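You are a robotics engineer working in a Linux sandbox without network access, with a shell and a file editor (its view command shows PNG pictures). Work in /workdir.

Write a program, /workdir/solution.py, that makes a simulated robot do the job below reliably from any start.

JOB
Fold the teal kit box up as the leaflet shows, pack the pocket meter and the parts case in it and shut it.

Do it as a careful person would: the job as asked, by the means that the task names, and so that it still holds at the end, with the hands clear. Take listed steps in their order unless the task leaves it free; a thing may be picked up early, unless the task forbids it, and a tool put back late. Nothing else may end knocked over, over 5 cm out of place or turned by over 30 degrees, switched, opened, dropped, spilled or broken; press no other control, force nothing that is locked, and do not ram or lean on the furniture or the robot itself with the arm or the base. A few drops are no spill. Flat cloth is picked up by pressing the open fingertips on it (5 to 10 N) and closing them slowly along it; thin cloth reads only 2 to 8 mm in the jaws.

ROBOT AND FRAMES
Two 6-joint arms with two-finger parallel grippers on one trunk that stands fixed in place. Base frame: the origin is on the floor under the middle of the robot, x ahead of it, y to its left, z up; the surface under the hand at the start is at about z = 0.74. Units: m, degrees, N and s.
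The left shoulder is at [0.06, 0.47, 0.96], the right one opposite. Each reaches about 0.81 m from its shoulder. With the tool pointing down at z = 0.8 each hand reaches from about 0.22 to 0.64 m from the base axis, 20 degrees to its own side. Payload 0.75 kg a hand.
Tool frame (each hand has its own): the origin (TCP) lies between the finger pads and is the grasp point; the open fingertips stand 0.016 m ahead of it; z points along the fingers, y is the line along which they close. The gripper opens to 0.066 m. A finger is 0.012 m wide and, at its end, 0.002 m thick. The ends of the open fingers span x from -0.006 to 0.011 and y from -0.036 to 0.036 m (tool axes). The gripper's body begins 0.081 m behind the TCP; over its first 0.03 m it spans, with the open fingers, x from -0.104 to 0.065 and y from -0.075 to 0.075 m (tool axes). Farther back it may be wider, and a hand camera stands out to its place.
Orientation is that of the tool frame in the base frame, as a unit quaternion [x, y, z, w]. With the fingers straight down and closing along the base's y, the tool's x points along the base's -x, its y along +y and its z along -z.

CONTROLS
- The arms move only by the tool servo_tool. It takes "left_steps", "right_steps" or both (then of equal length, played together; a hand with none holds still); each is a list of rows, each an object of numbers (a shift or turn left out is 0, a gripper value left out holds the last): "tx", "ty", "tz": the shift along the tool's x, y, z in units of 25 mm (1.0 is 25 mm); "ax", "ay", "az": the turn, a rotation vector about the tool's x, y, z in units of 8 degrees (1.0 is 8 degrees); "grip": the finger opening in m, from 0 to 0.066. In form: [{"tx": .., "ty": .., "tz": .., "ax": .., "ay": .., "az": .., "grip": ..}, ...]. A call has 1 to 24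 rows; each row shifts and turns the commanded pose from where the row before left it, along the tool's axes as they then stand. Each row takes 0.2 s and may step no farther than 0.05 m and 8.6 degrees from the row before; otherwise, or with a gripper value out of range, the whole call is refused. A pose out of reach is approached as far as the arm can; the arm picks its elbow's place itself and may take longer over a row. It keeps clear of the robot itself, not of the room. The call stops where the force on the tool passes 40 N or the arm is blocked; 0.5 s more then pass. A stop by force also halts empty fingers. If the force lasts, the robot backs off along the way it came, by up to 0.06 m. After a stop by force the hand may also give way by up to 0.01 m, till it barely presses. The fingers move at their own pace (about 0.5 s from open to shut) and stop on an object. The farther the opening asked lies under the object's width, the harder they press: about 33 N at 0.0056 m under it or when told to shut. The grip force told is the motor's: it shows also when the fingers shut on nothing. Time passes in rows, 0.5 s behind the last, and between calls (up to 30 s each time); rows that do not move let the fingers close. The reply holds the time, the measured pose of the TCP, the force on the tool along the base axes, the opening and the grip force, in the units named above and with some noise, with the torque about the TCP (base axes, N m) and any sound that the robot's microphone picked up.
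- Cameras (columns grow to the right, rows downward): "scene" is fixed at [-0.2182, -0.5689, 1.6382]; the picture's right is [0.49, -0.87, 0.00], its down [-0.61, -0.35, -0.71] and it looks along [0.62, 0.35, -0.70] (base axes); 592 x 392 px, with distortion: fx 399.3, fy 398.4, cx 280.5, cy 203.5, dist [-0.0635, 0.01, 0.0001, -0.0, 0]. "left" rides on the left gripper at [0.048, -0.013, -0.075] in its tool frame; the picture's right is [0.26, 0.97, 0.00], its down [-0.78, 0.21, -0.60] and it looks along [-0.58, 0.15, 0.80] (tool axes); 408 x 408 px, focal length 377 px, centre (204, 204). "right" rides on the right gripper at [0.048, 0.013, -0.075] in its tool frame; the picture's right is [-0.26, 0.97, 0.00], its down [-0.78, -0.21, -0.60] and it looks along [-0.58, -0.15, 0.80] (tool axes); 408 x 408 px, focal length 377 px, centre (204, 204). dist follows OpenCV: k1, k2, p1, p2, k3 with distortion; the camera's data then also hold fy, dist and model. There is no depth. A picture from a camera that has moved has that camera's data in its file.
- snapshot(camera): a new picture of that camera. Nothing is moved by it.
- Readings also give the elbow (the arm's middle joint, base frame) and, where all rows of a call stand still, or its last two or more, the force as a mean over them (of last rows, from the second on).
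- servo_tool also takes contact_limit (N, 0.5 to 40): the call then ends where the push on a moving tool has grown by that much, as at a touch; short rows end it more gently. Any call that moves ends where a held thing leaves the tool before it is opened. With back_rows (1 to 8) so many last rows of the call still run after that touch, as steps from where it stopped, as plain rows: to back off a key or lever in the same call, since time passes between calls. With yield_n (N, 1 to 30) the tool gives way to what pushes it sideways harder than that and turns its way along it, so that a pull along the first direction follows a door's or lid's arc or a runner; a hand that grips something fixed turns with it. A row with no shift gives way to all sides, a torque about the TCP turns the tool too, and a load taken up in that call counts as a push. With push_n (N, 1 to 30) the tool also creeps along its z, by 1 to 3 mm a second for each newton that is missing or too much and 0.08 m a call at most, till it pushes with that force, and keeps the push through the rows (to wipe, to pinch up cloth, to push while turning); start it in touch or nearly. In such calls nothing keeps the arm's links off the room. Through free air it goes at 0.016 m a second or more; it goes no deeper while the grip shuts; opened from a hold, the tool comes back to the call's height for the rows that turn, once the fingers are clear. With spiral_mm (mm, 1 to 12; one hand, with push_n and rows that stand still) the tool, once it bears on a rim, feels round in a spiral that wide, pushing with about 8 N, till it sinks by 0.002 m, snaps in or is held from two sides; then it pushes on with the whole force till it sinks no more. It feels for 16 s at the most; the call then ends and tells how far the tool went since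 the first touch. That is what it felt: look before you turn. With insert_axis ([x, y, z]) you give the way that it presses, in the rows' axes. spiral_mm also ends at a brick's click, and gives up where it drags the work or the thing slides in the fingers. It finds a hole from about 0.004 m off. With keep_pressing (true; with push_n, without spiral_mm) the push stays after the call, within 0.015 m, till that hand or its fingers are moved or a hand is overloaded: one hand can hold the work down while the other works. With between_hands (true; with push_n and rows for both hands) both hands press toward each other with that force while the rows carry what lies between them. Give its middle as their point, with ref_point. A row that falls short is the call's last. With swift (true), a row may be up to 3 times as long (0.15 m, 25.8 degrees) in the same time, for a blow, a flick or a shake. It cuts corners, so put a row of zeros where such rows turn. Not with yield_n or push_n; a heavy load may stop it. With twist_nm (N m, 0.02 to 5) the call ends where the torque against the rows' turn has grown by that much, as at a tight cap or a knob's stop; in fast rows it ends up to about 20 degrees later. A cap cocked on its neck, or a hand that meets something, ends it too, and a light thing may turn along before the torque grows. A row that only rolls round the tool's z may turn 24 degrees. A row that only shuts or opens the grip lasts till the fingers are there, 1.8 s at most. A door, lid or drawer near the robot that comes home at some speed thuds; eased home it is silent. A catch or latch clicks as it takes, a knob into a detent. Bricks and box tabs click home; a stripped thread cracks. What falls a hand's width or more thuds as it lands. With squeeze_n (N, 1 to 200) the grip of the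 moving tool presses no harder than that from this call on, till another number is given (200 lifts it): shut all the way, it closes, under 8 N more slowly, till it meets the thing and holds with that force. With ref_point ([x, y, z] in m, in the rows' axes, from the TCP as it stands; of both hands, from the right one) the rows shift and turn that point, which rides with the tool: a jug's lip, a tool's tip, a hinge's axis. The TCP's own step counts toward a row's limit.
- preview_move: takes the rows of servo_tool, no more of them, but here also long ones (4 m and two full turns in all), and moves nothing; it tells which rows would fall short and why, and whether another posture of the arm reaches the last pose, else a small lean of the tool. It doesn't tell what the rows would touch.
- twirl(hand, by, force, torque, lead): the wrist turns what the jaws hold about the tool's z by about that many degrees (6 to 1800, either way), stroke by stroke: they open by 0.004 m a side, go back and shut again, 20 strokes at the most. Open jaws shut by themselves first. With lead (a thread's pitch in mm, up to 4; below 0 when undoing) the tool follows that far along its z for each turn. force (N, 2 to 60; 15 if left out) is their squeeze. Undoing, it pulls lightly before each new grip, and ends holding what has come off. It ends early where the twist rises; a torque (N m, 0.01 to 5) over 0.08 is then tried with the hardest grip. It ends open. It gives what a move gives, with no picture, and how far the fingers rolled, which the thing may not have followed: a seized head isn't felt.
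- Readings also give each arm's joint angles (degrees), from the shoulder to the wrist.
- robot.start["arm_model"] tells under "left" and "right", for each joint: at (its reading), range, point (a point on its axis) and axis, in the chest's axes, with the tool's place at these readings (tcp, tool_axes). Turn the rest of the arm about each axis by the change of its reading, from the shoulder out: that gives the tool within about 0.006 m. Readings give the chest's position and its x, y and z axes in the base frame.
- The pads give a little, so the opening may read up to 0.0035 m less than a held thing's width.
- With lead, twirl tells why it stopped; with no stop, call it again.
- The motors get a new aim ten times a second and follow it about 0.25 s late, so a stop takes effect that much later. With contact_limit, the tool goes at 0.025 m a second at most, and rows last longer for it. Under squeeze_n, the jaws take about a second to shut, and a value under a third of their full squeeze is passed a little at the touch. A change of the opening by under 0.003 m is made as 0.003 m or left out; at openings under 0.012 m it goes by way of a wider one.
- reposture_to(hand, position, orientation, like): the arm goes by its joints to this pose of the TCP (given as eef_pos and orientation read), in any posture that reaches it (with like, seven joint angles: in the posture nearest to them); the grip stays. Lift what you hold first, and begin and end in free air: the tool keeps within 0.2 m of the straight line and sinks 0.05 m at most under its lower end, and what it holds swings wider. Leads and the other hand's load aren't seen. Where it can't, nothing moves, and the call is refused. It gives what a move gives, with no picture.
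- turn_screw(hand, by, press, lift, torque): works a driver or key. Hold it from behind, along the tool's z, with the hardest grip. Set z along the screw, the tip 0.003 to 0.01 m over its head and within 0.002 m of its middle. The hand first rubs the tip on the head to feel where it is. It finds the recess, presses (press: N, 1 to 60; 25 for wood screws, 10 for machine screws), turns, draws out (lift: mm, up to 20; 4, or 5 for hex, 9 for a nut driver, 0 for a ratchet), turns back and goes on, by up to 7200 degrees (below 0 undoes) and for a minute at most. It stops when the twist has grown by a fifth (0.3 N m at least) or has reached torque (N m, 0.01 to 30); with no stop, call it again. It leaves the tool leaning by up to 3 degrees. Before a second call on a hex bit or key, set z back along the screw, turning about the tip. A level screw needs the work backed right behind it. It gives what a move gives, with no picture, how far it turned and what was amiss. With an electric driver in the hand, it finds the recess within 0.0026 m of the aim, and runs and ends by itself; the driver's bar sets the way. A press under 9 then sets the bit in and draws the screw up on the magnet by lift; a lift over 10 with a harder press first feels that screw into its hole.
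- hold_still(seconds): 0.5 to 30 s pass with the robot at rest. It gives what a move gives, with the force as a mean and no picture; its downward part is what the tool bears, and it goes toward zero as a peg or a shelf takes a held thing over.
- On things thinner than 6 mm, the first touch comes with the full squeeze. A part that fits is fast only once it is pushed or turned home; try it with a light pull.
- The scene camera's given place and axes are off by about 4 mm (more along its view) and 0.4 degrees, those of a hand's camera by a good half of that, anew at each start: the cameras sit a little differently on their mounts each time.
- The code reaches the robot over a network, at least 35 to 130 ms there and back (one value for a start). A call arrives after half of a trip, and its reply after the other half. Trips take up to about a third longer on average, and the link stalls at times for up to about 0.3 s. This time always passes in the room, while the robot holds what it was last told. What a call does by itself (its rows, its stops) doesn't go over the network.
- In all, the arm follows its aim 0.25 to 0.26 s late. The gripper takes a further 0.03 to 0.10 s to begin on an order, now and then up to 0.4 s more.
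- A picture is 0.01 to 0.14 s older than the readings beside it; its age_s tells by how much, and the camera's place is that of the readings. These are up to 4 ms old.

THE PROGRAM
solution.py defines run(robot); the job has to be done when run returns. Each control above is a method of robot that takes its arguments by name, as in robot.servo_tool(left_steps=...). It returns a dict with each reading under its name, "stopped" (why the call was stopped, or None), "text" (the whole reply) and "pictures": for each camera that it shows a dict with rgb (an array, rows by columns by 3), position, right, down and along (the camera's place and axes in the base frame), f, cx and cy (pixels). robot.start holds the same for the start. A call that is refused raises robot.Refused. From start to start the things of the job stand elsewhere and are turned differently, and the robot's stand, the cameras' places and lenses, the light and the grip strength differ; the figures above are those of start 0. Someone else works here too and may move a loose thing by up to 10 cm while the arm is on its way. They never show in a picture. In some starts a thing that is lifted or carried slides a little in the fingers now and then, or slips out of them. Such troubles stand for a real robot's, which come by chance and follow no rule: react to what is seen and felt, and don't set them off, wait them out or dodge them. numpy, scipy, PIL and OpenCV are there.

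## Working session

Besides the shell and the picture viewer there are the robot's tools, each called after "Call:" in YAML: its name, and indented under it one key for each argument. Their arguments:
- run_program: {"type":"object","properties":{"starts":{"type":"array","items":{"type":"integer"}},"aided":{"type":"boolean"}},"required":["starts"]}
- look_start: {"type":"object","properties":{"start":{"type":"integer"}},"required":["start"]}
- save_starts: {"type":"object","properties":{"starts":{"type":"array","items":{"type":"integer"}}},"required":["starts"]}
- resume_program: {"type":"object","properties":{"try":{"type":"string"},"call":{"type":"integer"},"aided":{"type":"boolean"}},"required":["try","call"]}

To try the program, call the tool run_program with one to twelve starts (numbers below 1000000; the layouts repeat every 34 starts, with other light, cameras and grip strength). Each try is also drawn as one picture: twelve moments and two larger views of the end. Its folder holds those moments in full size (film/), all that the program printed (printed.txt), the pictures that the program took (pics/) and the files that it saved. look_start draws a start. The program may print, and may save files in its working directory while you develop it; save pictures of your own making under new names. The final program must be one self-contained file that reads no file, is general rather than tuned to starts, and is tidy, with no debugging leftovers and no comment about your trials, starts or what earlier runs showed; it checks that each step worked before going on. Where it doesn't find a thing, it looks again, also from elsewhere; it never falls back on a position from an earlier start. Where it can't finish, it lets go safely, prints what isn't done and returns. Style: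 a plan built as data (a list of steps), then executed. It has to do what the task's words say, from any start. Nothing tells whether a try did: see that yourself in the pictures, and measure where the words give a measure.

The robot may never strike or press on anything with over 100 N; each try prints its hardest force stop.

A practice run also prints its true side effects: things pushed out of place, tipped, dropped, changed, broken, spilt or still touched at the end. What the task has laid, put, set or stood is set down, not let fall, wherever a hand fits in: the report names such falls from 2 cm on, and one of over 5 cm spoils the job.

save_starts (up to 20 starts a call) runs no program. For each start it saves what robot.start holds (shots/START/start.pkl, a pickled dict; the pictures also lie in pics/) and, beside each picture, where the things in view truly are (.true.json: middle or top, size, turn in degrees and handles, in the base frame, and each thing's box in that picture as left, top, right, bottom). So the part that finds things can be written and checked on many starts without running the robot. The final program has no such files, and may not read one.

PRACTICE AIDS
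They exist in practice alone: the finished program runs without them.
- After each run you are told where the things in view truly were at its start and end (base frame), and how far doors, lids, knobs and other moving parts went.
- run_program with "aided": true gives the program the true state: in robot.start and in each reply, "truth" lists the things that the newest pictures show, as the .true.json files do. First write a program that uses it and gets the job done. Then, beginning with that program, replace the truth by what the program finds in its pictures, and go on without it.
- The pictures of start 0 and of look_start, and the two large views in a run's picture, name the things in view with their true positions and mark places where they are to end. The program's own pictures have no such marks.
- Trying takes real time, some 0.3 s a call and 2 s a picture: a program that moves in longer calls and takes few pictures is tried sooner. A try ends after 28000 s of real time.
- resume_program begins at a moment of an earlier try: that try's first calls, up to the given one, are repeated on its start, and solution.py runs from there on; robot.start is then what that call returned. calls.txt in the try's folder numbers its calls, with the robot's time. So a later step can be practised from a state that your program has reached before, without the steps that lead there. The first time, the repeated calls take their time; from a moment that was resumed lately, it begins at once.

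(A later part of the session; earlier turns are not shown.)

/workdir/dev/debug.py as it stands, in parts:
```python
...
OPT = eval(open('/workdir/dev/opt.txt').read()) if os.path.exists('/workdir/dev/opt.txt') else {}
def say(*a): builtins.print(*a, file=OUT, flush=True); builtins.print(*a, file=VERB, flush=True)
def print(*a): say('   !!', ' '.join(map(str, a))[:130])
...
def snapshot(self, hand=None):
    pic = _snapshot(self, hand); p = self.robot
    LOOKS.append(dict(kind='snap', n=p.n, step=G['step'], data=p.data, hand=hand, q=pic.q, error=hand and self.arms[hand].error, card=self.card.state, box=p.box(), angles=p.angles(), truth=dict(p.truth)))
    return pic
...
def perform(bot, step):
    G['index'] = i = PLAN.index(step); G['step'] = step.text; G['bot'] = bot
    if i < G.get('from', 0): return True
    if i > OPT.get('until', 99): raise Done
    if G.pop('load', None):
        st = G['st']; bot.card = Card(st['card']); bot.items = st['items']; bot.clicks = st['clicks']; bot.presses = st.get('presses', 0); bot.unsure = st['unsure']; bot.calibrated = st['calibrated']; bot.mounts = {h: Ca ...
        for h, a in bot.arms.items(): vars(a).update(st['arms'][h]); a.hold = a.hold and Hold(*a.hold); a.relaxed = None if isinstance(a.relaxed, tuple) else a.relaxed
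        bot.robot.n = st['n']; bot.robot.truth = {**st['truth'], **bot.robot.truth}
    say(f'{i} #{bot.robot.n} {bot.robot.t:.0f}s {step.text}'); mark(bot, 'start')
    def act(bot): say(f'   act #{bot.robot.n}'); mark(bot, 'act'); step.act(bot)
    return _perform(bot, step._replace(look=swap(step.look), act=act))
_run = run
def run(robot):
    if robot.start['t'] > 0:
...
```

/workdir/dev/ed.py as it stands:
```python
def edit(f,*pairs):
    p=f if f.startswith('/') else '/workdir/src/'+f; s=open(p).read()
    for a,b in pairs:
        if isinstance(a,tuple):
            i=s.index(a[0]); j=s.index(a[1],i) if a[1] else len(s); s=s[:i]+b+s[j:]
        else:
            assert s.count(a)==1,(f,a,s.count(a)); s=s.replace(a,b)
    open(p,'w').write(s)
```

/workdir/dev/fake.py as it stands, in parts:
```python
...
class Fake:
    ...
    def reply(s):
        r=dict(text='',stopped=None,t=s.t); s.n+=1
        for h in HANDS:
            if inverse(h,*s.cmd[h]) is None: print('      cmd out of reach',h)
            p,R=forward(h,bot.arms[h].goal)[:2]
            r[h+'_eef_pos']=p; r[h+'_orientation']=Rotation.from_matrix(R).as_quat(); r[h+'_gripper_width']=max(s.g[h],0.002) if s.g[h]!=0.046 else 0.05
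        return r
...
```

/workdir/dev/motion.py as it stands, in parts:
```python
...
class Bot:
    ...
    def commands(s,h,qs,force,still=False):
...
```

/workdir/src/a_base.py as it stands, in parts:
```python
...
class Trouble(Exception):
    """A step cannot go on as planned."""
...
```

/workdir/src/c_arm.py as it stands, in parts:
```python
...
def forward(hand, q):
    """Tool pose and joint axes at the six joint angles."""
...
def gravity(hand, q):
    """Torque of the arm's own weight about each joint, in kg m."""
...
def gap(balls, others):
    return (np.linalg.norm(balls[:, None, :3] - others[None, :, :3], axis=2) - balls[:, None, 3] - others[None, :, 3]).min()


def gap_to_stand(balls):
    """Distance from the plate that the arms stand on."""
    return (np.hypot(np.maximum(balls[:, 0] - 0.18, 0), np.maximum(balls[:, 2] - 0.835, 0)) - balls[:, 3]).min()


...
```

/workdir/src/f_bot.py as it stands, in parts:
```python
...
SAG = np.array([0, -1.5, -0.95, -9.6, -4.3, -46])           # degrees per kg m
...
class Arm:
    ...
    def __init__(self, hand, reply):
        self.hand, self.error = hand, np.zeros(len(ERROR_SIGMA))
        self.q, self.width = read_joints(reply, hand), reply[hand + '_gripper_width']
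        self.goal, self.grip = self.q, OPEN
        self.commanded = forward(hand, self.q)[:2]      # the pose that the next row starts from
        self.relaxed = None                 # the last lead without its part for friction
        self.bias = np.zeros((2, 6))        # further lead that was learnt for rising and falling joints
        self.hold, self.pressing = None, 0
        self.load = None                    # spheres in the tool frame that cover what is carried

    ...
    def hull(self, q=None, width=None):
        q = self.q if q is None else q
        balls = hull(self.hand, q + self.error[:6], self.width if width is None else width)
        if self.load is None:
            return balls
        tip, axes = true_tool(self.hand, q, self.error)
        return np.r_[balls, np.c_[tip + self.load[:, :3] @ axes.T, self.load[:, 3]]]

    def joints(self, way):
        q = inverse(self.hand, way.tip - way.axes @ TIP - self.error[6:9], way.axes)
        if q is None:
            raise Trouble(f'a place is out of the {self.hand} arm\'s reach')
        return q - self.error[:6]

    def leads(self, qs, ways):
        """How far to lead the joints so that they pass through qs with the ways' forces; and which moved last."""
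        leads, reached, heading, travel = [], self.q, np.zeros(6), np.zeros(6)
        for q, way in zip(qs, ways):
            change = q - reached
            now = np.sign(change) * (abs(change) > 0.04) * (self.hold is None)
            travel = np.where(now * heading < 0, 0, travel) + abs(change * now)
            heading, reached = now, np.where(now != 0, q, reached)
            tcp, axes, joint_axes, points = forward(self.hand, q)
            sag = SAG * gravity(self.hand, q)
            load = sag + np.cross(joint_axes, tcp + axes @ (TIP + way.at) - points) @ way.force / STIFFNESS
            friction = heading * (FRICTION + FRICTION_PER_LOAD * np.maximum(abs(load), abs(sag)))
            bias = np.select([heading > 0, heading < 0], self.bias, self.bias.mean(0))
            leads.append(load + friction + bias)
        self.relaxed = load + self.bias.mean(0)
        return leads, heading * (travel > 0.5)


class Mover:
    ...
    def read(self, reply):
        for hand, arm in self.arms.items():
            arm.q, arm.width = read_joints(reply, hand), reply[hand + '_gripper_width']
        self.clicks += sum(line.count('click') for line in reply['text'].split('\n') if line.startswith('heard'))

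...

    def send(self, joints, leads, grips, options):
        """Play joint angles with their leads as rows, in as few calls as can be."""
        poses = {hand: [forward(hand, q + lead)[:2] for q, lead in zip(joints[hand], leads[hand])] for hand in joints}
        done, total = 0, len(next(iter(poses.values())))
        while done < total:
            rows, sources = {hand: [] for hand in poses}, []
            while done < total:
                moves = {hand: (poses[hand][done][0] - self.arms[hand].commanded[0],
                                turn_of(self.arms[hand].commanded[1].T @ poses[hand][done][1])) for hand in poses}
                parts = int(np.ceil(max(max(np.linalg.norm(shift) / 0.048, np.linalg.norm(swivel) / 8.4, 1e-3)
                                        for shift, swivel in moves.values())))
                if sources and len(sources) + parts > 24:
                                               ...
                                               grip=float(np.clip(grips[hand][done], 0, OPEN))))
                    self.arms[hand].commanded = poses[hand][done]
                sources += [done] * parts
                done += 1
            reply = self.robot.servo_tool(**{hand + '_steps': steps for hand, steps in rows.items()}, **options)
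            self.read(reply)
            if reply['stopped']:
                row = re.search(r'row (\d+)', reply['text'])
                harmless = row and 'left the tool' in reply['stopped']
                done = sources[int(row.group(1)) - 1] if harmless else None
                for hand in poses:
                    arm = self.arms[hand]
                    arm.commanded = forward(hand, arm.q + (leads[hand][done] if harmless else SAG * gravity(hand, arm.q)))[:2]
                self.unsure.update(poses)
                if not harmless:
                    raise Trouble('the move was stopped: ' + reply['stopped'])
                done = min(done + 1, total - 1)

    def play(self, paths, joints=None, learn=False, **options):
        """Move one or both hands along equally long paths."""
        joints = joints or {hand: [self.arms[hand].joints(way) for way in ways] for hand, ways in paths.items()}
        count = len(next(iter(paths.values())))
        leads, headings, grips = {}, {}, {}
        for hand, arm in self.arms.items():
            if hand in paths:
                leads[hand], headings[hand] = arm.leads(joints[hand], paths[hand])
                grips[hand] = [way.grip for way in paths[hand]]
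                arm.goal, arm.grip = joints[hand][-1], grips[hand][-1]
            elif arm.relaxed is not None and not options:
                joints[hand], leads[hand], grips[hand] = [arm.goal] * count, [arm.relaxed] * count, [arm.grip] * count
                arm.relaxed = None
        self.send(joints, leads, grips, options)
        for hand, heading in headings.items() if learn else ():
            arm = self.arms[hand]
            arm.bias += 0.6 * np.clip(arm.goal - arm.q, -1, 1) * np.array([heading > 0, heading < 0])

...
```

```bash
cd /workdir; cut -c1-200 runs/058_start5/verb.txt | sed 's/ q \[[^]]*\]//' | grep -v -E 'view/fly|home/fly'
```

```text
19 #311 856s roll the front over the ears
   look #313 0.94 pose [374 16] 0.9 err [-2.2 2.5] 0.9 fw=12 fs=83 ffe=90 fbe=90 ns=91 nfe=91 nbe=91
   act #313
#314 862s approach/fly l tip [1.5 215.0 39.8] err [1.5 0.0 -3.2] F [4 -0 5] w0.0 | [0.376 0.013 0.   ] fw=12 fs=82 ffe=90 fbe=89 ns=92 nfe=91 nbe=90
#315 863s approach/move l tip [-1.6 199.4 3.6] err [-1.6 -5.6 0.6] F [-8 4 7] w0.0 | [0.376 0.013 0.   ] fw=12 fs=82 ffe=90 fbe=89 ns=92 nfe=91 nbe=90
#318 876s act/roll_front l tip [0.9 68.1 13.2] err [0.9 -2.9 8.7] F [3 -1 7] w36.2 | [0.377 0.012 0.   ] fw=91 wt=98 iw=45 fs=90 ffe=93 fbe=89 ns=91 nfe=93 nbe=90
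#318 876s act/roll_front r tip [2.1 -25.5 6.5] err [1.9 -4.2 2.3] F [1 -3 18] w0.0 | [0.377 0.012 0.   ] fw=91 wt=98 iw=45 fs=90 ffe=93 fbe=89 ns=91 nfe=93 nbe=90
#319 878s act/roll_front l tip [2.3 75.1 11.8] err [2.3 -7.9 7.3] F [7 -3 -0] w21.3 | [0.377 0.011 0.   ] fw=89 wt=91 iw=71 fs=90 ffe=90 fbe=89 ns=91 nfe=90 nbe=90
#319 878s act/roll_front r tip [2.6 -25.9 6.6] err [2.5 -4.6 2.4] F [-2 -6 21] w0.0 | [0.377 0.011 0.   ] fw=89 wt=91 iw=71 fs=90 ffe=90 fbe=89 ns=91 nfe=90 nbe=90
#320 880s roll_front/stroke_down l tip [-8.1 73.2 18.6] err [-8.1 -1.7 2.6] F [-2 2 -6] w31.1 | [0.377 0.011 0.   ] fw=88 wt=92 iw=58 fs=89 ffe=90 fbe=89 ns=91 nfe=90 nbe=90
#321 883s roll_front/stroke_down l tip [-2.6 74.5 11.7] err [-2.6 -9.0 7.7] F [3 -2 2] w23.5 | [0.378 0.011 0.   ] fw=89 wt=97 iw=62 fs=90 ffe=90 fbe=89 ns=91 nfe=90 nbe=90
#321 883s roll_front/stroke_down r tip [2.6 -25.8 6.6] err [2.5 -4.5 2.4] F [-1 -4 20] w0.0 | [0.378 0.011 0.   ] fw=89 wt=97 iw=62 fs=90 ffe=90 fbe=89 ns=91 nfe=90 nbe=90
#322 884s roll_front/stroke_down l tip [-2.9 76.8 12.4] err [-2.9 -6.7 8.4] F [-1 4 2] w20.0 | [0.377 0.012 0.   ] fw=89 wt=86 iw=77 fs=89 ffe=90 fbe=89 ns=91 nfe=90 nbe=90
#323 886s roll_front/stroke_down l tip [-6.9 73.2 18.9] err [-6.9 -2.3 2.9] F [-3 4 -6] w29.4 | [0.377 0.012 0.   ] fw=88 wt=86 iw=64 fs=89 ffe=90 fbe=89 ns=91 nfe=90 nbe=90
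#324 890s roll_front/stroke_down l tip [-2.3 74.7 11.8] err [-2.3 -8.8 7.8] F [8 -8 5] w23.2 | [0.377 0.012 0.   ] fw=90 wt=93 iw=67 fs=90 ffe=90 fbe=89 ns=91 nfe=90 nbe=90
#324 890s roll_front/stroke_down r tip [2.4 -25.4 6.7] err [2.3 -4.1 2.4] F [-1 -4 19] w0.0 | [0.377 0.012 0.   ] fw=90 wt=93 iw=67 fs=90 ffe=90 fbe=89 ns=91 nfe=90 nbe=90
#325 891s roll_front/stroke_down l tip [-2.7 77.6 12.6] err [-2.7 -5.9 8.6] F [-1 6 5] w18.1 | [0.377 0.012 0.   ] fw=89 wt=82 iw=85 fs=89 ffe=90 fbe=89 ns=91 nfe=90 nbe=90
#326 892s roll_front/stroke_down l tip [-7.1 74.5 17.3] err [-7.1 -2.0 1.3] F [-1 1 -8] w27.5 | [0.377 0.012 0.   ] fw=88 wt=83 iw=71 fs=89 ffe=90 fbe=89 ns=91 nfe=90 nbe=90
#327 896s roll_front/stroke_down l tip [-2.8 75.7 10.8] err [-2.8 -7.8 6.8] F [-4 5 2] w22.4 | [0.377 0.012 0.   ] fw=89 wt=90 iw=71 fs=89 ffe=90 fbe=89 ns=91 nfe=90 nbe=90
#327 896s roll_front/stroke_down r tip [2.4 -25.3 6.7] err [2.3 -4.0 2.4] F [-1 -4 19] w0.0 | [0.377 0.012 0.   ] fw=89 wt=90 iw=71 fs=89 ffe=90 fbe=89 ns=91 nfe=90 nbe=90
#328 898s roll_front/stroke_down l tip [-2.6 78.1 11.0] err [-2.6 -5.4 7.0] F [3 -1 6] w16.7 | [0.377 0.012 0.   ] fw=89 wt=77 iw=92 fs=89 ffe=90 fbe=89 ns=91 nfe=90 nbe=90
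#329 900s act/roll_front l tip [-7.9 59.9 87.9] err [-7.9 1.4 -2.1] F [-0 2 -7] w65.9 | [0.377 0.012 0.   ] fw=52 wt=55 iw=45 fs=88 ffe=89 fbe=89 ns=91 nfe=90 nbe=90
   !! roll the front over the ears: the inner wall has not gone down over the ears
#330 902s perform/withdraw l tip [-14.6 60.0 135.3] err [-7.1 0.7 -2.6] F [-1 1 -8] w65.9 | [0.377 0.012 0.   ] fw=52 wt=55 iw=45 fs=88 ffe=89 fbe=89 ns=91 nfe=90 nbe=90
#331 906s perform/withdraw r tip [2.3 -42.5 111.5] err [1.2 1.5 1.5] F [-1 -0 -9] w15.1 | [0.375 0.011 1.   ] fw=51 wt=55 iw=45 fs=85 ffe=89 fbe=89 ns=91 nfe=90 nbe=90
   look #334 0.97 pose [374 13] 1.1 err [-1.5 1.6] 0.1 fw=52 wt=54 iw=45 fs=84 ffe=90 fbe=90? ns=91 nfe=91/90 nbe=91/90
#336 923s press_on/fly r tip [-1.2 -22.6 76.2] err [-1.3 3.6 -0.1] F [-11 -10 4] w3.0 | [0.375 0.011 1.   ] fw=51 wt=55 iw=45 fs=85 ffe=89 fbe=89 ns=91 nfe=90 nbe=90
#337 925s press_on/move r tip [-1.8 -27.0 14.3] err [-1.9 -0.8 0.1] F [-9 -10 7] w0.0 | [0.375 0.011 1.   ] fw=51 wt=55 iw=45 fs=85 ffe=89 fbe=89 ns=91 nfe=90 nbe=90
#338 927s pin/press_on r tip [0.7 -26.3 6.8] err [0.5 -0.1 2.6] F [-1 0 20] w0.0 | [0.375 0.012 1.   ] fw=51 wt=55 iw=45 fs=85 ffe=89 fbe=89 ns=91 nfe=90 nbe=90
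   look #340 0.98 pose [374 12] 1.4 err [-0.3 1.9] 0.4 fw=51 wt=58/54 iw=41/45 fs=85 ffe=90 fbe=90 ns=91 nfe=91/90 nbe=91/90
   act #340
#341 934s approach/fly l tip [-3.6 132.3 90.2] err [-3.6 -2.5 -1.3] F [-9 4 5] w42.1 | [0.374 0.01  1.   ] fw=51 wt=54 iw=45 fs=85 ffe=89 fbe=89 ns=91 nfe=90 nbe=90
#342 935s approach/move l tip [-10.0 120.7 53.5] err [-10.0 -4.1 2.0] F [-6 5 5] w42.1 | [0.374 0.01  1.   ] fw=51 wt=54 iw=45 fs=85 ffe=89 fbe=89 ns=91 nfe=90 nbe=90
   >> #344 stopped in row 3 (left hand): the held thing left the tool; the commanded pose is now the measured one
#345 944s act/roll_front l tip [-1.3 68.3 10.7] err [-1.3 -2.7 6.2] F [-5 6 4] w33.5 | [0.381 0.006 0.   ] fw=88 wt=78 iw=71 fs=88 ffe=89 fbe=89 ns=91 nfe=90 nbe=90
#345 944s act/roll_front r tip [1.4 -25.8 8.9] err [1.5 -0.4 4.7] F [-9 -8 8] w0.0 | [0.381 0.006 0.   ] fw=88 wt=78 iw=71 fs=88 ffe=89 fbe=89 ns=91 nfe=90 nbe=90
#346 946s act/roll_front l tip [-3.2 80.3 7.5] err [-3.2 -2.7 3.0] F [7 -9 5] w8.4 | [0.378 0.006 0.   ] fw=90 wt=73 iw=107 fs=88 ffe=90 fbe=89 ns=91 nfe=90 nbe=90
#346 946s act/roll_front r tip [1.5 -25.3 9.2] err [1.7 0.1 4.9] F [-7 -6 6] w0.0 | [0.378 0.006 0.   ] fw=90 wt=73 iw=107 fs=88 ffe=90 fbe=89 ns=91 nfe=90 nbe=90
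#347 947s roll_front/seat_front l tip [-5.4 86.1 4.8] err [-5.4 3.1 -2.7] F [3 -4 -0] w20.3 | [0.378 0.008 0.   ] fw=90 wt=77 iw=102 fs=89 ffe=90 fbe=89 ns=91 nfe=90 nbe=90
   >> #348 heard: click, click
#348 950s roll_front/seat_front l tip [-4.3 85.5 3.2] err [-4.3 2.5 -0.3] F [2 -1 9] w8.9 | [0.379 0.011 1.   ] fw=90 wt=81 iw=100 fs=89 ffe=90 fbe=89 ns=91 nfe=90 nbe=90
#349 951s roll_front/seat_front l tip [-5.0 87.2 3.4] err [-5.0 4.2 -1.1] F [-1 2 0] w30.0 | [0.379 0.007 1.   ] fw=90 wt=81 iw=98 fs=89 ffe=90 fbe=89 ns=91 nfe=90 nbe=90
#350 953s seat_front/rise l tip [-10.9 95.6 64.0] err [-10.9 12.6 -15.5] F [-2 1 -8] w29.7 | [0.376 0.013 1.   ] fw=90 wt=81 iw=98 fs=89 ffe=90 fbe=89 ns=91 nfe=90 nbe=90
   look #353 0.99 pose [376 13] 1.7 err [-0.3 0.1] 0.7 fw=89 wt=81 iw=98 fs=88 ffe=90 fbe=90 ns=90 nfe=91? nbe=91/90
20 #353 958s lock the front
#354 961s release/rise r tip [5.2 -16.2 111.1] err [7.5 10.5 26.8] F [-2 0 -8] w0.0 | [0.376 0.013 1.   ] fw=90 wt=81 iw=98 fs=89 ffe=90 fbe=89 ns=91 nbe=90
   act #354
#357 968s approach/fly l tip [-7.1 75.7 95.5] err [-7.1 -5.3 8.5] F [-10 13 2] w49.7 | [0.376 0.013 1.   ] fw=90 wt=81 iw=98 fs=89 ffe=90 fbe=89 ns=91 nbe=90
#358 969s approach/move l tip [-1.8 72.5 67.2] err [-1.8 -8.5 10.2] F [-2 4 5] w49.7 | [0.376 0.013 1.   ] fw=90 wt=81 iw=98 fs=89 ffe=90 fbe=89 ns=91 nbe=90
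#359 972s act/lock_front l tip [-5.4 79.3 52.5] err [-5.4 -1.7 2.8] F [9 -10 17] w49.4 | [0.376 0.013 1.   ] fw=90 wt=86 iw=93 fs=89 ffe=90 fbe=89 ns=91 nbe=90
#360 973s lock_front/rise l tip [-11.0 85.6 114.6] err [-11.0 4.6 -5.1] F [-0 1 -8] w49.7 | [0.372 0.018 2.   ] fw=89 wt=87 iw=92 fs=89 ffe=90 fbe=89 ns=91 nbe=90
   look #362 0.97 pose [372 19] 2.0 err [-0.4 0.7] 0.0 fw=89 wt=91/87 iw=90/92 fs=89 ffe=90 fbe=90? ns=90 nfe=91? nbe=92/90
end #362 975s real 146s cpu 10s
```

```bash
cd /workdir; cat > /tmp/e.py <<'P'
exec(open('/workdir/dev/ed.py').read())
edit('f_bot.py',
("""                harmless = row and 'left the tool' in reply['stopped']
                done = sources[int(row.group(1)) - 1] if harmless else None
                for hand in poses:
                    arm = self.arms[hand]
                    arm.commanded = forward(hand, arm.q + (leads[hand][done] if harmless else SAG * gravity(hand, arm.q)))[:2]
                self.unsure.update(poses)
                if not harmless:
                    raise Trouble('the move was stopped: ' + reply['stopped'])
                done = min(done + 1, total - 1)
""", """                for hand in poses:
                    arm = self.arms[hand]
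                    arm.commanded = forward(hand, arm.q + SAG * gravity(hand, arm.q))[:2]
                self.unsure.update(poses)
                if 'left the tool' not in reply['stopped'] or not row:
                    raise Trouble('the move was stopped: ' + reply['stopped'])
                done = min(sources[int(row.group(1)) - 1] + 1, total - 1)
"""),
("""    def send(self, joints, leads, grips, options):
        \"\"\"Play joint angles with their leads as rows, in as few calls as can be.\"\"\"
        poses = {hand: [forward(hand, q + lead)[:2] for q, lead in zip(joints[hand], leads[hand])] for hand in joints}
""", """    def send(self, poses, grips, options):
        \"\"\"Play commanded poses as rows, in as few calls as can be.\"\"\"
"""),
("""        \"\"\"How far to lead the joints so that they pass through qs with the ways' forces; and which moved last.\"\"\"
        leads, reached, heading, travel = [], self.q, np.zeros(6), np.zeros(6)""",
"""        \"\"\"Poses to command so that the joints pass through qs with the ways' forces; and who moved last.\"\"\"
        poses, reached, heading, travel = [], self.q, np.zeros(6), np.zeros(6)"""),
("    def leads(self, qs, ways):", "    def commands(self, qs, ways):"),
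("""            leads.append(load + friction + bias)
        self.relaxed = load + self.bias.mean(0)
        return leads, heading * (travel > 0.5)""", """            poses.append(forward(self.hand, q + load + friction + bias)[:2])
        self.relaxed = forward(self.hand, q + load + self.bias.mean(0))[:2]
        return poses, heading * (travel > 0.5)"""),
("# the last lead without its part for friction", "# command without the lead for friction"),
("leads, headings, grips = {}, {}, {}", "poses, headings, grips = {}, {}, {}"),
("leads[hand], headings[hand] = arm.leads(joints[hand], paths[hand])", "poses[hand], headings[hand] = arm.commands(joints[hand], paths[hand])"),
("""                joints[hand], leads[hand], grips[hand] = [arm.goal] * count, [arm.relaxed] * count, [arm.grip] * count
                arm.relaxed = None
        self.send(joints, leads, grips, options)""", """                poses[hand], grips[hand], arm.relaxed = [arm.relaxed] * count, [arm.grip] * count, None
        self.send(poses, grips, options)"""),
)
edit('/workdir/dev/debug.py',("; a.relaxed = None if isinstance(a.relaxed, tuple) else a.relaxed",""),
("_run = run\n","exec(open('/workdir/dev/hook.py').read() if OPT.get('hook') else '')\n_run = run\n"))
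P
python3 /tmp/e.py; cat > dev/hook.py <<'P'
def stroke_down(bot, section):
    for c in ('scene','left','right'): bot.robot.snapshot(camera=c)
    say('gap', gap(bot.arms['left'].hull(), bot.arms['right'].hull()))
    raise Done
P
echo "dict(until=20,hook=1)" > dev/opt.txt; ./mk; grep -h -B3 'other arm' runs/*/verb.txt runs/*/printed.txt | cut -c1-160 | head -20; grep -l 'other arm' runs/*/*.txt
```

```text
1863 solution.py
#0  left t=1.6 tip [0.3218 0.2978 0.9561] err [-0.2 -0.9 -8.1] [0.9 1.4 0.2] F [11.3, -7.1, 2.0] w 0.0659 []
#0  right t=3.8 tip [ 0.323  -0.2999  0.9561] err [ 1.1 -1.2 -8.1] [-1.   1.7 -0.2] F [12.4, 6.7, 1.7] w 0.0659 []
STOPPED stopped in row 13 (right hand): the force on the tool passed its limit at 40 N (the readings are from after the stop) (hand on the other arm); the comma
--
#0  left t=1.6 tip [0.322  0.2971 0.9569] err [ 0.  -1.7 -7.3] [1.  1.3 0.2] F [11.8, -8.3, 3.7] w 0.066 []
#0  right t=3.4 tip [ 0.3219 -0.2977  0.9554] err [ 0.   1.  -8.8] [-1.   1.7 -0.1] F [11.6, 8.1, 1.9] w 0.066 []
STOPPED stopped in row 13 (right hand): the force on the tool passed its limit at 40 N (the readings are from after the stop) (hand on the other arm); the comma
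STOPPED stopped in row 4 (right hand): the force on the tool passed its limit at 40 N (the readings are from after the stop) (hand on the other arm); the comman
runs/005_start0/printed.txt
runs/005_start12/printed.txt
runs/029_start0/out.txt
```

Call:
resume_program:
  try: "057_start5"
  call: 311
  aided: true

```text
start 5: the program ran to its end; ended at 943 s after 38 calls; force stops 1, the hardest at 40 N; side effects: none; picture: runs/059_start5/film.png
truly, at the start (base frame, m): teal kit box middle [0.342, -0.006, 0.741], turned 163.0 degrees; pocket meter middle [0.462, 0.326, 0.748], turned 92.0 degrees; parts case middle [0.43, -0.354, 0.748], turned 90.0 degrees; teal kit box inner wall middle [0.392, 0.153, 0.741], turned to -0.0 degrees (shut 90.0, open 0.0); teal kit box wall top middle [0.384, 0.127, 0.741], turned to -0.0 degrees (shut 90.0, open 0.0); teal kit box front wall middle [0.376, 0.1, 0.741], turned to -0.0 degrees (shut 90.0, open 0.0); teal kit box left front ear middle [0.482, 0.068, 0.741], turned to -0.0 degrees (shut 90.0, open 0.0); teal kit box back wall middle [0.309, -0.112, 0.741], turned to -0.0 degrees (shut 90.0, open 0.0); teal kit box left back ear middle [0.415, -0.145, 0.741], turned to 0.0 degrees (shut 90.0, open 0.0); teal kit box lid middle [0.277, -0.213, 0.741], turned to 0.0 degrees (shut 90.0, open 0.0); teal kit box left lid wing middle [0.372, -0.247, 0.741], turned to 0.0 degrees (shut 90.0, open 0.0); teal kit box right back ear middle [0.203, -0.078, 0.741], turned to 0.0 degrees (shut 90.0, open 0.0); teal kit box right side middle [0.236, 0.027, 0.741], turned to 0.0 degrees (shut 90.0, open 0.0); teal kit box left side middle [0.448, -0.039, 0.741], turned to 0.0 degrees (shut 90.0,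 open 0.0); teal kit box right lid wing middle [0.18, -0.186, 0.741], turned to 0.0 degrees (shut 90.0, open 0.0); teal kit box lid flap middle [0.247, -0.31, 0.741], turned to 0.0 degrees (shut 90.0, open 0.0)
truly, at the end (base frame, m): teal kit box middle [0.371, 0.008, 0.742], turned -179.0 degrees; pocket meter middle [0.527, 0.371, 0.748], turned 0.0 degrees; teal kit box inside top [0.371, 0.007, 0.743], turned -179.0 degrees; parts case middle [0.499, -0.367, 0.748], turned 180.0 degrees; teal kit box wall top middle [0.369, 0.092, 0.791], turned to 90.4 degrees (shut 90.0, open 0.0); teal kit box front wall middle [0.369, 0.095, 0.766], turned to 89.4 degrees (shut 90.0, open 0.0); teal kit box lid flap middle [0.376, -0.31, 0.742], turned to 0.2 degrees (shut 90.0, open 0.0); teal kit box right side middle [0.285, 0.007, 0.766], turned to 91.4 degrees (shut 90.0, open 0.0); teal kit box right lid wing middle [0.273, -0.214, 0.742], turned to 0.1 degrees (shut 90.0, open 0.0); teal kit box lid middle [0.374, -0.209, 0.741], turned to 0.1 degrees (shut 90.0, open 0.0); teal kit box left lid wing middle [0.475, -0.211, 0.742], turned to 0.1 degrees (shut 90.0, open 0.0); teal kit box left side middle [0.457, 0.01, 0.766], turned to 89.8 degrees (shut 90.0, open 0.0); teal kit box right back ear middle [0.314, -0.076, 0.765], turned to 90.3 degrees (shut 90.0, open 0.0); teal kit box back wall middle [0.372, -0.103, 0.742], turned to -0.2 degrees (shut 90.0, open 0.0); teal kit box left back ear middle [0.431, -0.075, 0.766], turned to 88.8 degrees (shut 90.0, open 0.0); box leaflet middle [0.696, -0.112, 0.873], turned -105.0 degrees
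truly, parts that move: teal kit box inner wall turns from 90 (shut) to 0 (open) degrees: -0 at the start, -0 to 109.6 on the way, 88.8 at the end; teal kit box wall top turns from 90 (shut) to 0 (open) degrees: -0 at the start, -0.1 to 98.3 on the way, 90.4 at the end; teal kit box front wall turns from 90 (shut) to 0 (open) degrees: -0 at the start, -0 to 90.8 on the way, 89.4 at the end; teal kit box left front ear turns from 90 (shut) to 0 (open) degrees: -0 at the start, -0 to 92.3 on the way, 89.6 at the end; teal kit box back wall turns from 90 (shut) to 0 (open) degrees: -0 at the start, -0.5 to 0.2 on the way, -0.2 at the end; teal kit box left back ear turns from 90 (shut) to 0 (open) degrees: 0 at the start, 0 to 89.3 on the way, 88.8 at the end; teal kit box lid turns from 90 (shut) to 0 (open) degrees: 0 at the start, -0.3 to 0.1 on the way, 0.1 at the end; teal kit box left lid wing turns from 90 (shut) to 0 (open) degrees: 0 at the start, 0 to 0.1 on the way, 0.1 at the end
```

```bash
cd /workdir; cut -c1-200 runs/059_start5/verb.txt | sed 's/ q \[[^]]*\]//' | grep -v -E 'home/fly'; ls runs/059_start5/pics
```

```text
19 #311 856s roll the front over the ears
#312 857s view/fly l tip [-96.7 177.1 154.1] err [-0.5 -0.9 0.1] F [-3 6 0] w65.9 | [0.376 0.013 0.   ] fw=12 fs=82 ffe=90 fbe=89 ns=92 nfe=91 nbe=90
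   look #313 0.93 pose [374 16] 0.9 err [-2.1 2.5] 0.9 fw=12 fs=83 ffe=90 fbe=90 ns=91 nfe=91 nbe=91
   act #313
#314 862s approach/fly l tip [1.3 214.8 39.9] err [1.3 -0.2 -3.1] F [4 -1 4] w0.0 | [0.376 0.013 0.   ] fw=12 fs=82 ffe=90 fbe=89 ns=92 nfe=91 nbe=90
#315 863s approach/move l tip [-1.9 199.4 3.6] err [-1.9 -5.6 0.6] F [-7 6 7] w0.0 | [0.376 0.013 0.   ] fw=12 fs=82 ffe=90 fbe=89 ns=92 nfe=91 nbe=90
   >> #316 stopped in row 5 (left hand): the force on the tool passed its limit at 40 N (the readings are from after the stop); the commanded pose is now the mea
#316 865s act/roll_front l tip [1.7 191.8 3.3] err [1.7 120.8 -1.2] F [5 -2 -2] w0.0 | [0.376 0.013 0.   ] fw=13 fs=82 ffe=89 fbe=89 ns=92 nfe=91 nbe=90
#316 865s act/roll_front r tip [0.7 -24.0 6.8] err [0.6 -2.7 2.5] F [-3 -2 3] w0.0 | [0.376 0.013 0.   ] fw=13 fs=82 ffe=89 fbe=89 ns=92 nfe=91 nbe=90
   !! roll the front over the ears: the move was stopped: stopped in row 5 (left hand): the force on the tool passed its limit at 40 N (
#317 869s perform/withdraw l tip [-12.7 213.5 107.3] err [-15.5 1.1 -2.7] F [-2 1 -10] w15.1 | [0.376 0.013 0.   ] fw=13 fs=82 ffe=89 fbe=89 ns=92 nfe=91 nbe=90
#318 872s perform/withdraw r tip [-1.8 -44.4 108.6] err [-1.4 -1.1 -1.4] F [-2 -1 -9] w15.1 | [0.37  0.011 1.   ] fw=13 fs=81 ffe=89 fbe=89 ns=92 nfe=91 nbe=90
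#322 879s view/fly l tip [-103.6 165.9 156.0] err [-4.7 -0.2 -0.4] F [11 -7 -3] w65.6 | [0.37  0.011 1.   ] fw=13 fs=81 ffe=89 ns=92 nfe=91 nbe=90
   look #323 0.90 pose [369 13] 1.7 err [-1.0 2.3] 0.7 fw=12 wt=3/-0 fs=83/81 ffe=90 fbe=90? ns=92 nfe=91 nbe=91
#325 887s press_on/fly r tip [-2.5 -24.8 76.2] err [-2.7 1.4 -0.0] F [-9 -10 5] w0.0 | [0.37  0.011 1.   ] fw=13 fs=81 ffe=89 fbe=89 ns=92 nfe=91 nbe=90
#326 889s press_on/move r tip [0.2 -26.1 14.1] err [0.1 0.1 -0.1] F [-8 -10 7] w0.0 | [0.37  0.011 1.   ] fw=13 fs=81 ffe=89 fbe=89 ns=92 nfe=91 nbe=90
#327 891s pin/press_on r tip [0.4 -26.2 6.6] err [0.2 0.0 2.4] F [4 2 23] w0.0 | [0.371 0.011 1.   ] fw=13 fs=81 ffe=89 fbe=89 ns=92 nfe=91 nbe=90
#328 893s view/fly l tip [-102.2 165.3 162.9] err [-3.2 -0.8 6.5] F [-0 3 6] w65.6 | [0.371 0.011 1.   ] fw=13 fs=81 ffe=89 fbe=89 ns=92 nfe=91 nbe=90
   look #329 0.92 pose [369 13] 1.7 err [-1.6 2.0] 0.7 fw=11/13 wt=5/-0 iw=-3/0 fs=84/81 ffe=90 fbe=90 ns=92 nfe=91 nbe=91
   act #329
#330 898s approach/fly l tip [-5.1 212.8 49.2] err [-5.1 -2.2 6.2] F [-11 2 6] w0.0 | [0.371 0.011 1.   ] fw=13 fs=81 ffe=89 fbe=89 ns=92 nfe=91 nbe=90
#331 899s approach/move l tip [-0.7 205.3 5.4] err [-0.7 0.3 2.4] F [-8 5 8] w0.0 | [0.371 0.011 1.   ] fw=13 fs=81 ffe=89 fbe=89 ns=92 nfe=91 nbe=90
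#334 912s act/roll_front l tip [-0.8 70.6 5.3] err [-0.8 -0.4 0.8] F [11 -18 -6] w34.8 | [0.371 0.009 1.   ] fw=90 wt=98 iw=52 fs=91 ffe=91 fbe=89 ns=91 nfe=92 nbe=90
#334 912s act/roll_front r tip [-0.1 -27.8 6.6] err [0.2 -1.9 2.4] F [-2 0 17] w0.0 | [0.371 0.009 1.   ] fw=90 wt=98 iw=52 fs=91 ffe=91 fbe=89 ns=91 nfe=92 nbe=90
#335 914s act/roll_front l tip [-0.5 81.4 5.2] err [-0.5 -1.6 0.7] F [3 -6 1] w8.4 | [0.371 0.008 1.   ] fw=90 wt=70 iw=110 fs=90 ffe=90 fbe=89 ns=91 nfe=90 nbe=90
#335 914s act/roll_front r tip [0.3 -28.2 6.5] err [0.6 -2.3 2.3] F [-2 -1 17] w0.0 | [0.371 0.008 1.   ] fw=90 wt=70 iw=110 fs=90 ffe=90 fbe=89 ns=91 nfe=90 nbe=90
#336 915s roll_front/seat_front l tip [-0.9 83.6 5.3] err [-0.9 0.6 -2.2] F [8 -11 -4] w20.5 | [0.371 0.008 1.   ] fw=90 wt=70 iw=108 fs=90 ffe=90 fbe=89 ns=91 nfe=90 nbe=90
#337 918s roll_front/seat_front l tip [-2.2 82.0 4.5] err [-2.2 -1.0 1.0] F [-3 2 4] w8.9 | [0.37  0.009 1.   ] fw=90 wt=75 iw=105 fs=90 ffe=90 fbe=89 ns=91 nfe=90 nbe=90
#338 919s roll_front/seat_front l tip [-0.8 83.4 5.2] err [-0.8 0.4 0.7] F [1 -1 -2] w30.0 | [0.37  0.009 1.   ] fw=90 wt=76 iw=103 fs=90 ffe=90 fbe=89 ns=91 nfe=90 nbe=90
#339 921s seat_front/rise l tip [0.4 82.9 79.8] err [0.4 -0.1 0.3] F [-1 -1 -7] w30.0 | [0.37  0.009 1.   ] fw=90 wt=77 iw=102 fs=90 ffe=90 fbe=89 ns=91 nfe=90 nbe=90
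#340 925s view/fly l tip [-90.3 186.1 155.4] err [-0.9 3.5 -1.0] F [5 -13 -4] w65.9 | [0.37  0.009 1.   ] fw=90 wt=77 iw=102 fs=90 ffe=90 fbe=89 ns=91 nfe=90 nbe=90
   look #341 0.99 pose [371 8] 1.7 err [0.9 -0.7] 0.7 fw=89 wt=80/77 iw=98/102 fs=88/90 ffe=90 fbe=90 ns=90 nfe=91 nbe=91
20 #341 925s lock the front
#342 929s release/rise r tip [1.4 -19.3 87.6] err [3.1 1.8 3.3] F [5 4 -8] w0.0 | [0.37  0.009 1.   ] fw=90 wt=77 iw=102 fs=90 ffe=90 fbe=89 ns=91 nfe=90 nbe=90
   act #342
#344 935s approach/fly l tip [1.4 81.4 89.6] err [1.4 0.4 2.6] F [-10 12 2] w50.0 | [0.37  0.009 1.   ] fw=90 wt=77 iw=102 fs=90 ffe=90 fbe=89 ns=91 nfe=90 nbe=90
#345 936s approach/move l tip [-1.4 82.4 55.9] err [-1.4 1.4 -1.1] F [2 -3 4] w50.0 | [0.37  0.009 1.   ] fw=90 wt=77 iw=102 fs=90 ffe=90 fbe=89 ns=91 nfe=90 nbe=90
   >> #346 heard: click, click
#346 939s act/lock_front l tip [0.4 81.2 51.5] err [0.4 0.2 1.9] F [6 -7 18] w50.0 | [0.371 0.008 1.   ] fw=89 wt=90 iw=89 fs=90 ffe=90 fbe=89 ns=91 nfe=90 nbe=90
#347 940s lock_front/rise l tip [2.6 78.1 122.6] err [2.6 -2.9 2.9] F [-0 2 -8] w50.0 | [0.371 0.008 1.   ] fw=89 wt=90 iw=89 fs=90 ffe=90 fbe=89 ns=91 nfe=90 nbe=90
#348 943s view/fly l tip [-88.1 182.2 156.6] err [1.3 -0.4 0.2] F [5 -12 -3] w65.9 | [0.371 0.008 1.   ] fw=89 wt=90 iw=89 fs=90 ffe=90 ns=91 nfe=90 nbe=90
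   look #349 0.97 pose [370 9] 1.5 err [-0.7 0.8] 0.5 fw=89 wt=91 iw=90 fs=90 ffe=90 fbe=90? ns=90 nfe=91 nbe=91
end #349 943s real 101s cpu 9s
360_left.json
360_left.png
362_left.json
362_left.png
372_left.json
372_left.png
378_left.json
378_left.png
391_left.json
391_left.png
399_left.json
399_left.png
```

```bash
cd /workdir; cat > /tmp/g.py <<'P'
import glob,re,numpy as np
exec(''.join(open(f).read() for f in sorted(glob.glob('/workdir/src/[a-c]_*.py'))))
for f in sorted(glob.glob('/workdir/runs/05[6-9]_start*/verb.txt')):
    L=open(f).read().split('\n'); right=None
    for i,l in enumerate(L):
        m=re.search(r' ([lr]) tip (\[.*?\]) err (\[.*?\]) F (\[.*?\]) w([\d.]+) q \[(.*?)\]',l)
        if not m: continue
        q=np.array(m.group(6).split(),float)
        if m.group(1)=='r': right=q
        if 'act/roll_front l' in l and float(m.group(5))>25:
            m2=re.search(r' r tip .* q \[(.*?)\]',L[i+1]); r=np.array(m2.group(1).split(),float) if m2 else right
            a,b=hull('left',q,0.034),hull('right',r,0)
            D=np.linalg.norm(a[:,None,:3]-b[None,:,:3],axis=2)-a[:,None,3]-b[None,:,3]; k=np.unravel_index(D.argmin(),D.shape)
            print(f[14:24],l[:5],m.group(3),m.group(4),q,r,'gap %.0f'%(D.min()*1000),k,len(a), 'stand %.0f'%(gap_to_stand(a)*1000))
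P
python3 /tmp/g.py
```

```text
056_start0 #248  [-3.2 -0.3 0.9] [9 -13 -5] [-52.  44.  82.   2.  54. -54.] [46. 43. 95. 67. 27. 75.] gap 22 (np.int64(20), np.int64(30)) 42 stand 121
056_start2 #271  [-2.8 0.7 -0.6] [8 -11 -7] [-49.  43.  83.  -6.  55. -51.] [46. 43. 96. 68. 28. 77.] gap 39 (np.int64(25), np.int64(30)) 42 stand 129
056_start2 #282  [-3.2 1.9 -1.1] [11 -13 -6] [-49.  43.  83.  -6.  55. -50.] [46. 43. 96. 68. 28. 77.] gap 40 (np.int64(25), np.int64(30)) 42 stand 129
056_start3 #262  [-0.0 0.7 2.4] [9 -11 1] [-48.  44.  81.  -1.  56. -48.] [46. 44. 93. 70. 27. 80.] gap 35 (np.int64(20), np.int64(30)) 42 stand 144
056_start4 #243  [1.5 0.4 3.8] [10 -13 -3] [-50.  44.  80.   1.  56. -49.] [48. 43. 96. 69. 24. 76.] gap 23 (np.int64(25), np.int64(30)) 42 stand 137
056_start4 #255  [1.6 1.2 1.7] [5 -7 -6] [-50.  45.  80.   1.  57. -49.] [48. 43. 96. 68. 23. 77.] gap 26 (np.int64(25), np.int64(30)) 42 stand 134
057_start3 #341  [2.5 -2.1 9.7] [10 -16 -6] [-49.  43.  82.  -1.  57. -50.] [  47.   43.   96.   72.   25. -102.] gap 22 (np.int64(25), np.int64(33)) 42 stand 135
057_start5 #317  [2.6 -2.5 6.8] [12 -13 -4] [-51.  42.  84.  -1.  50. -58.] [  46.   43.   95.   68.   27. -104.] gap 10 (np.int64(25), np.int64(33)) 42 stand 128
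057_start5 #337  [-1.1 0.1 0.3] [4 -10 -7] [-51.  44.  82.  -2.  52. -57.] [  45.   42.   97.   70.   28. -107.] gap 22 (np.int64(25), np.int64(33)) 42 stand 127
057_start5 #338  [-5.5 -7.2 -1.6] [6 -18 -1] [-51.  43.  84.  -2.  50. -57.] [  46.   42.   97.   70.   28. -107.] gap 21 (np.int64(25), np.int64(33)) 42 stand 125
057_start5 #355  [7.4 -1.2 58.9] [6 -2 0] [-37.  29. 113. -88.  30.  27.] [  44.   43.   96.   68.   30. -108.] gap 101 (np.int64(1), np.int64(32)) 42 stand 145
057_start5 #373  [-0.4 1.1 -1.4] [11 -18 -9] [-52.  44.  80.  -2.  53. -60.] [  43.   43.   96.   68.   31. -109.] gap 14 (np.int64(25), np.int64(33)) 42 stand 126
057_start5 #374  [-0.3 -8.6 -1.4] [-3 6 0] [-51.  44.  81.  -2.  53. -60.] [  44.   42.   96.   68.   31. -108.] gap 23 (np.int64(25), np.int64(33)) 42 stand 130
057_start8 #305  [-2.2 -2.0 2.6] [9 -13 -5] [-51.  44.  81.   2.  57. -52.] [  46.   42.   96.   72.   26. -104.] gap 27 (np.int64(20), np.int64(32)) 42 stand 127
058_start5 #318  [0.9 -2.9 8.7] [3 -1 7] [-50.  42.  83.  -2.  52. -56.] [  46.   43.   95.   68.   27. -103.] gap 11 (np.int64(25), np.int64(33)) 42 stand 134
058_start5 #329  [-7.9 1.4 -2.1] [-0 2 -7] [-52.  37.  77.  -2.  65. -57.] [  46.   43.   95.   68.   27. -103.] gap 10 (np.int64(25), np.int64(33)) 42 stand 148
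058_start5 #345  [-1.3 -2.7 6.2] [-5 6 4] [-51.  43.  82.  -2.  52. -56.] [  45.   43.   96.   70.   29. -106.] gap 13 (np.int64(25), np.int64(33)) 42 stand 129
059_start5 #334  [-0.8 -0.4 0.8] [11 -18 -6] [-51.  43.  83.  -2.  51. -58.] [  45.   42.   97.   69.   28. -107.] gap 20 (np.int64(25), np.int64(33)) 42 stand 127
```

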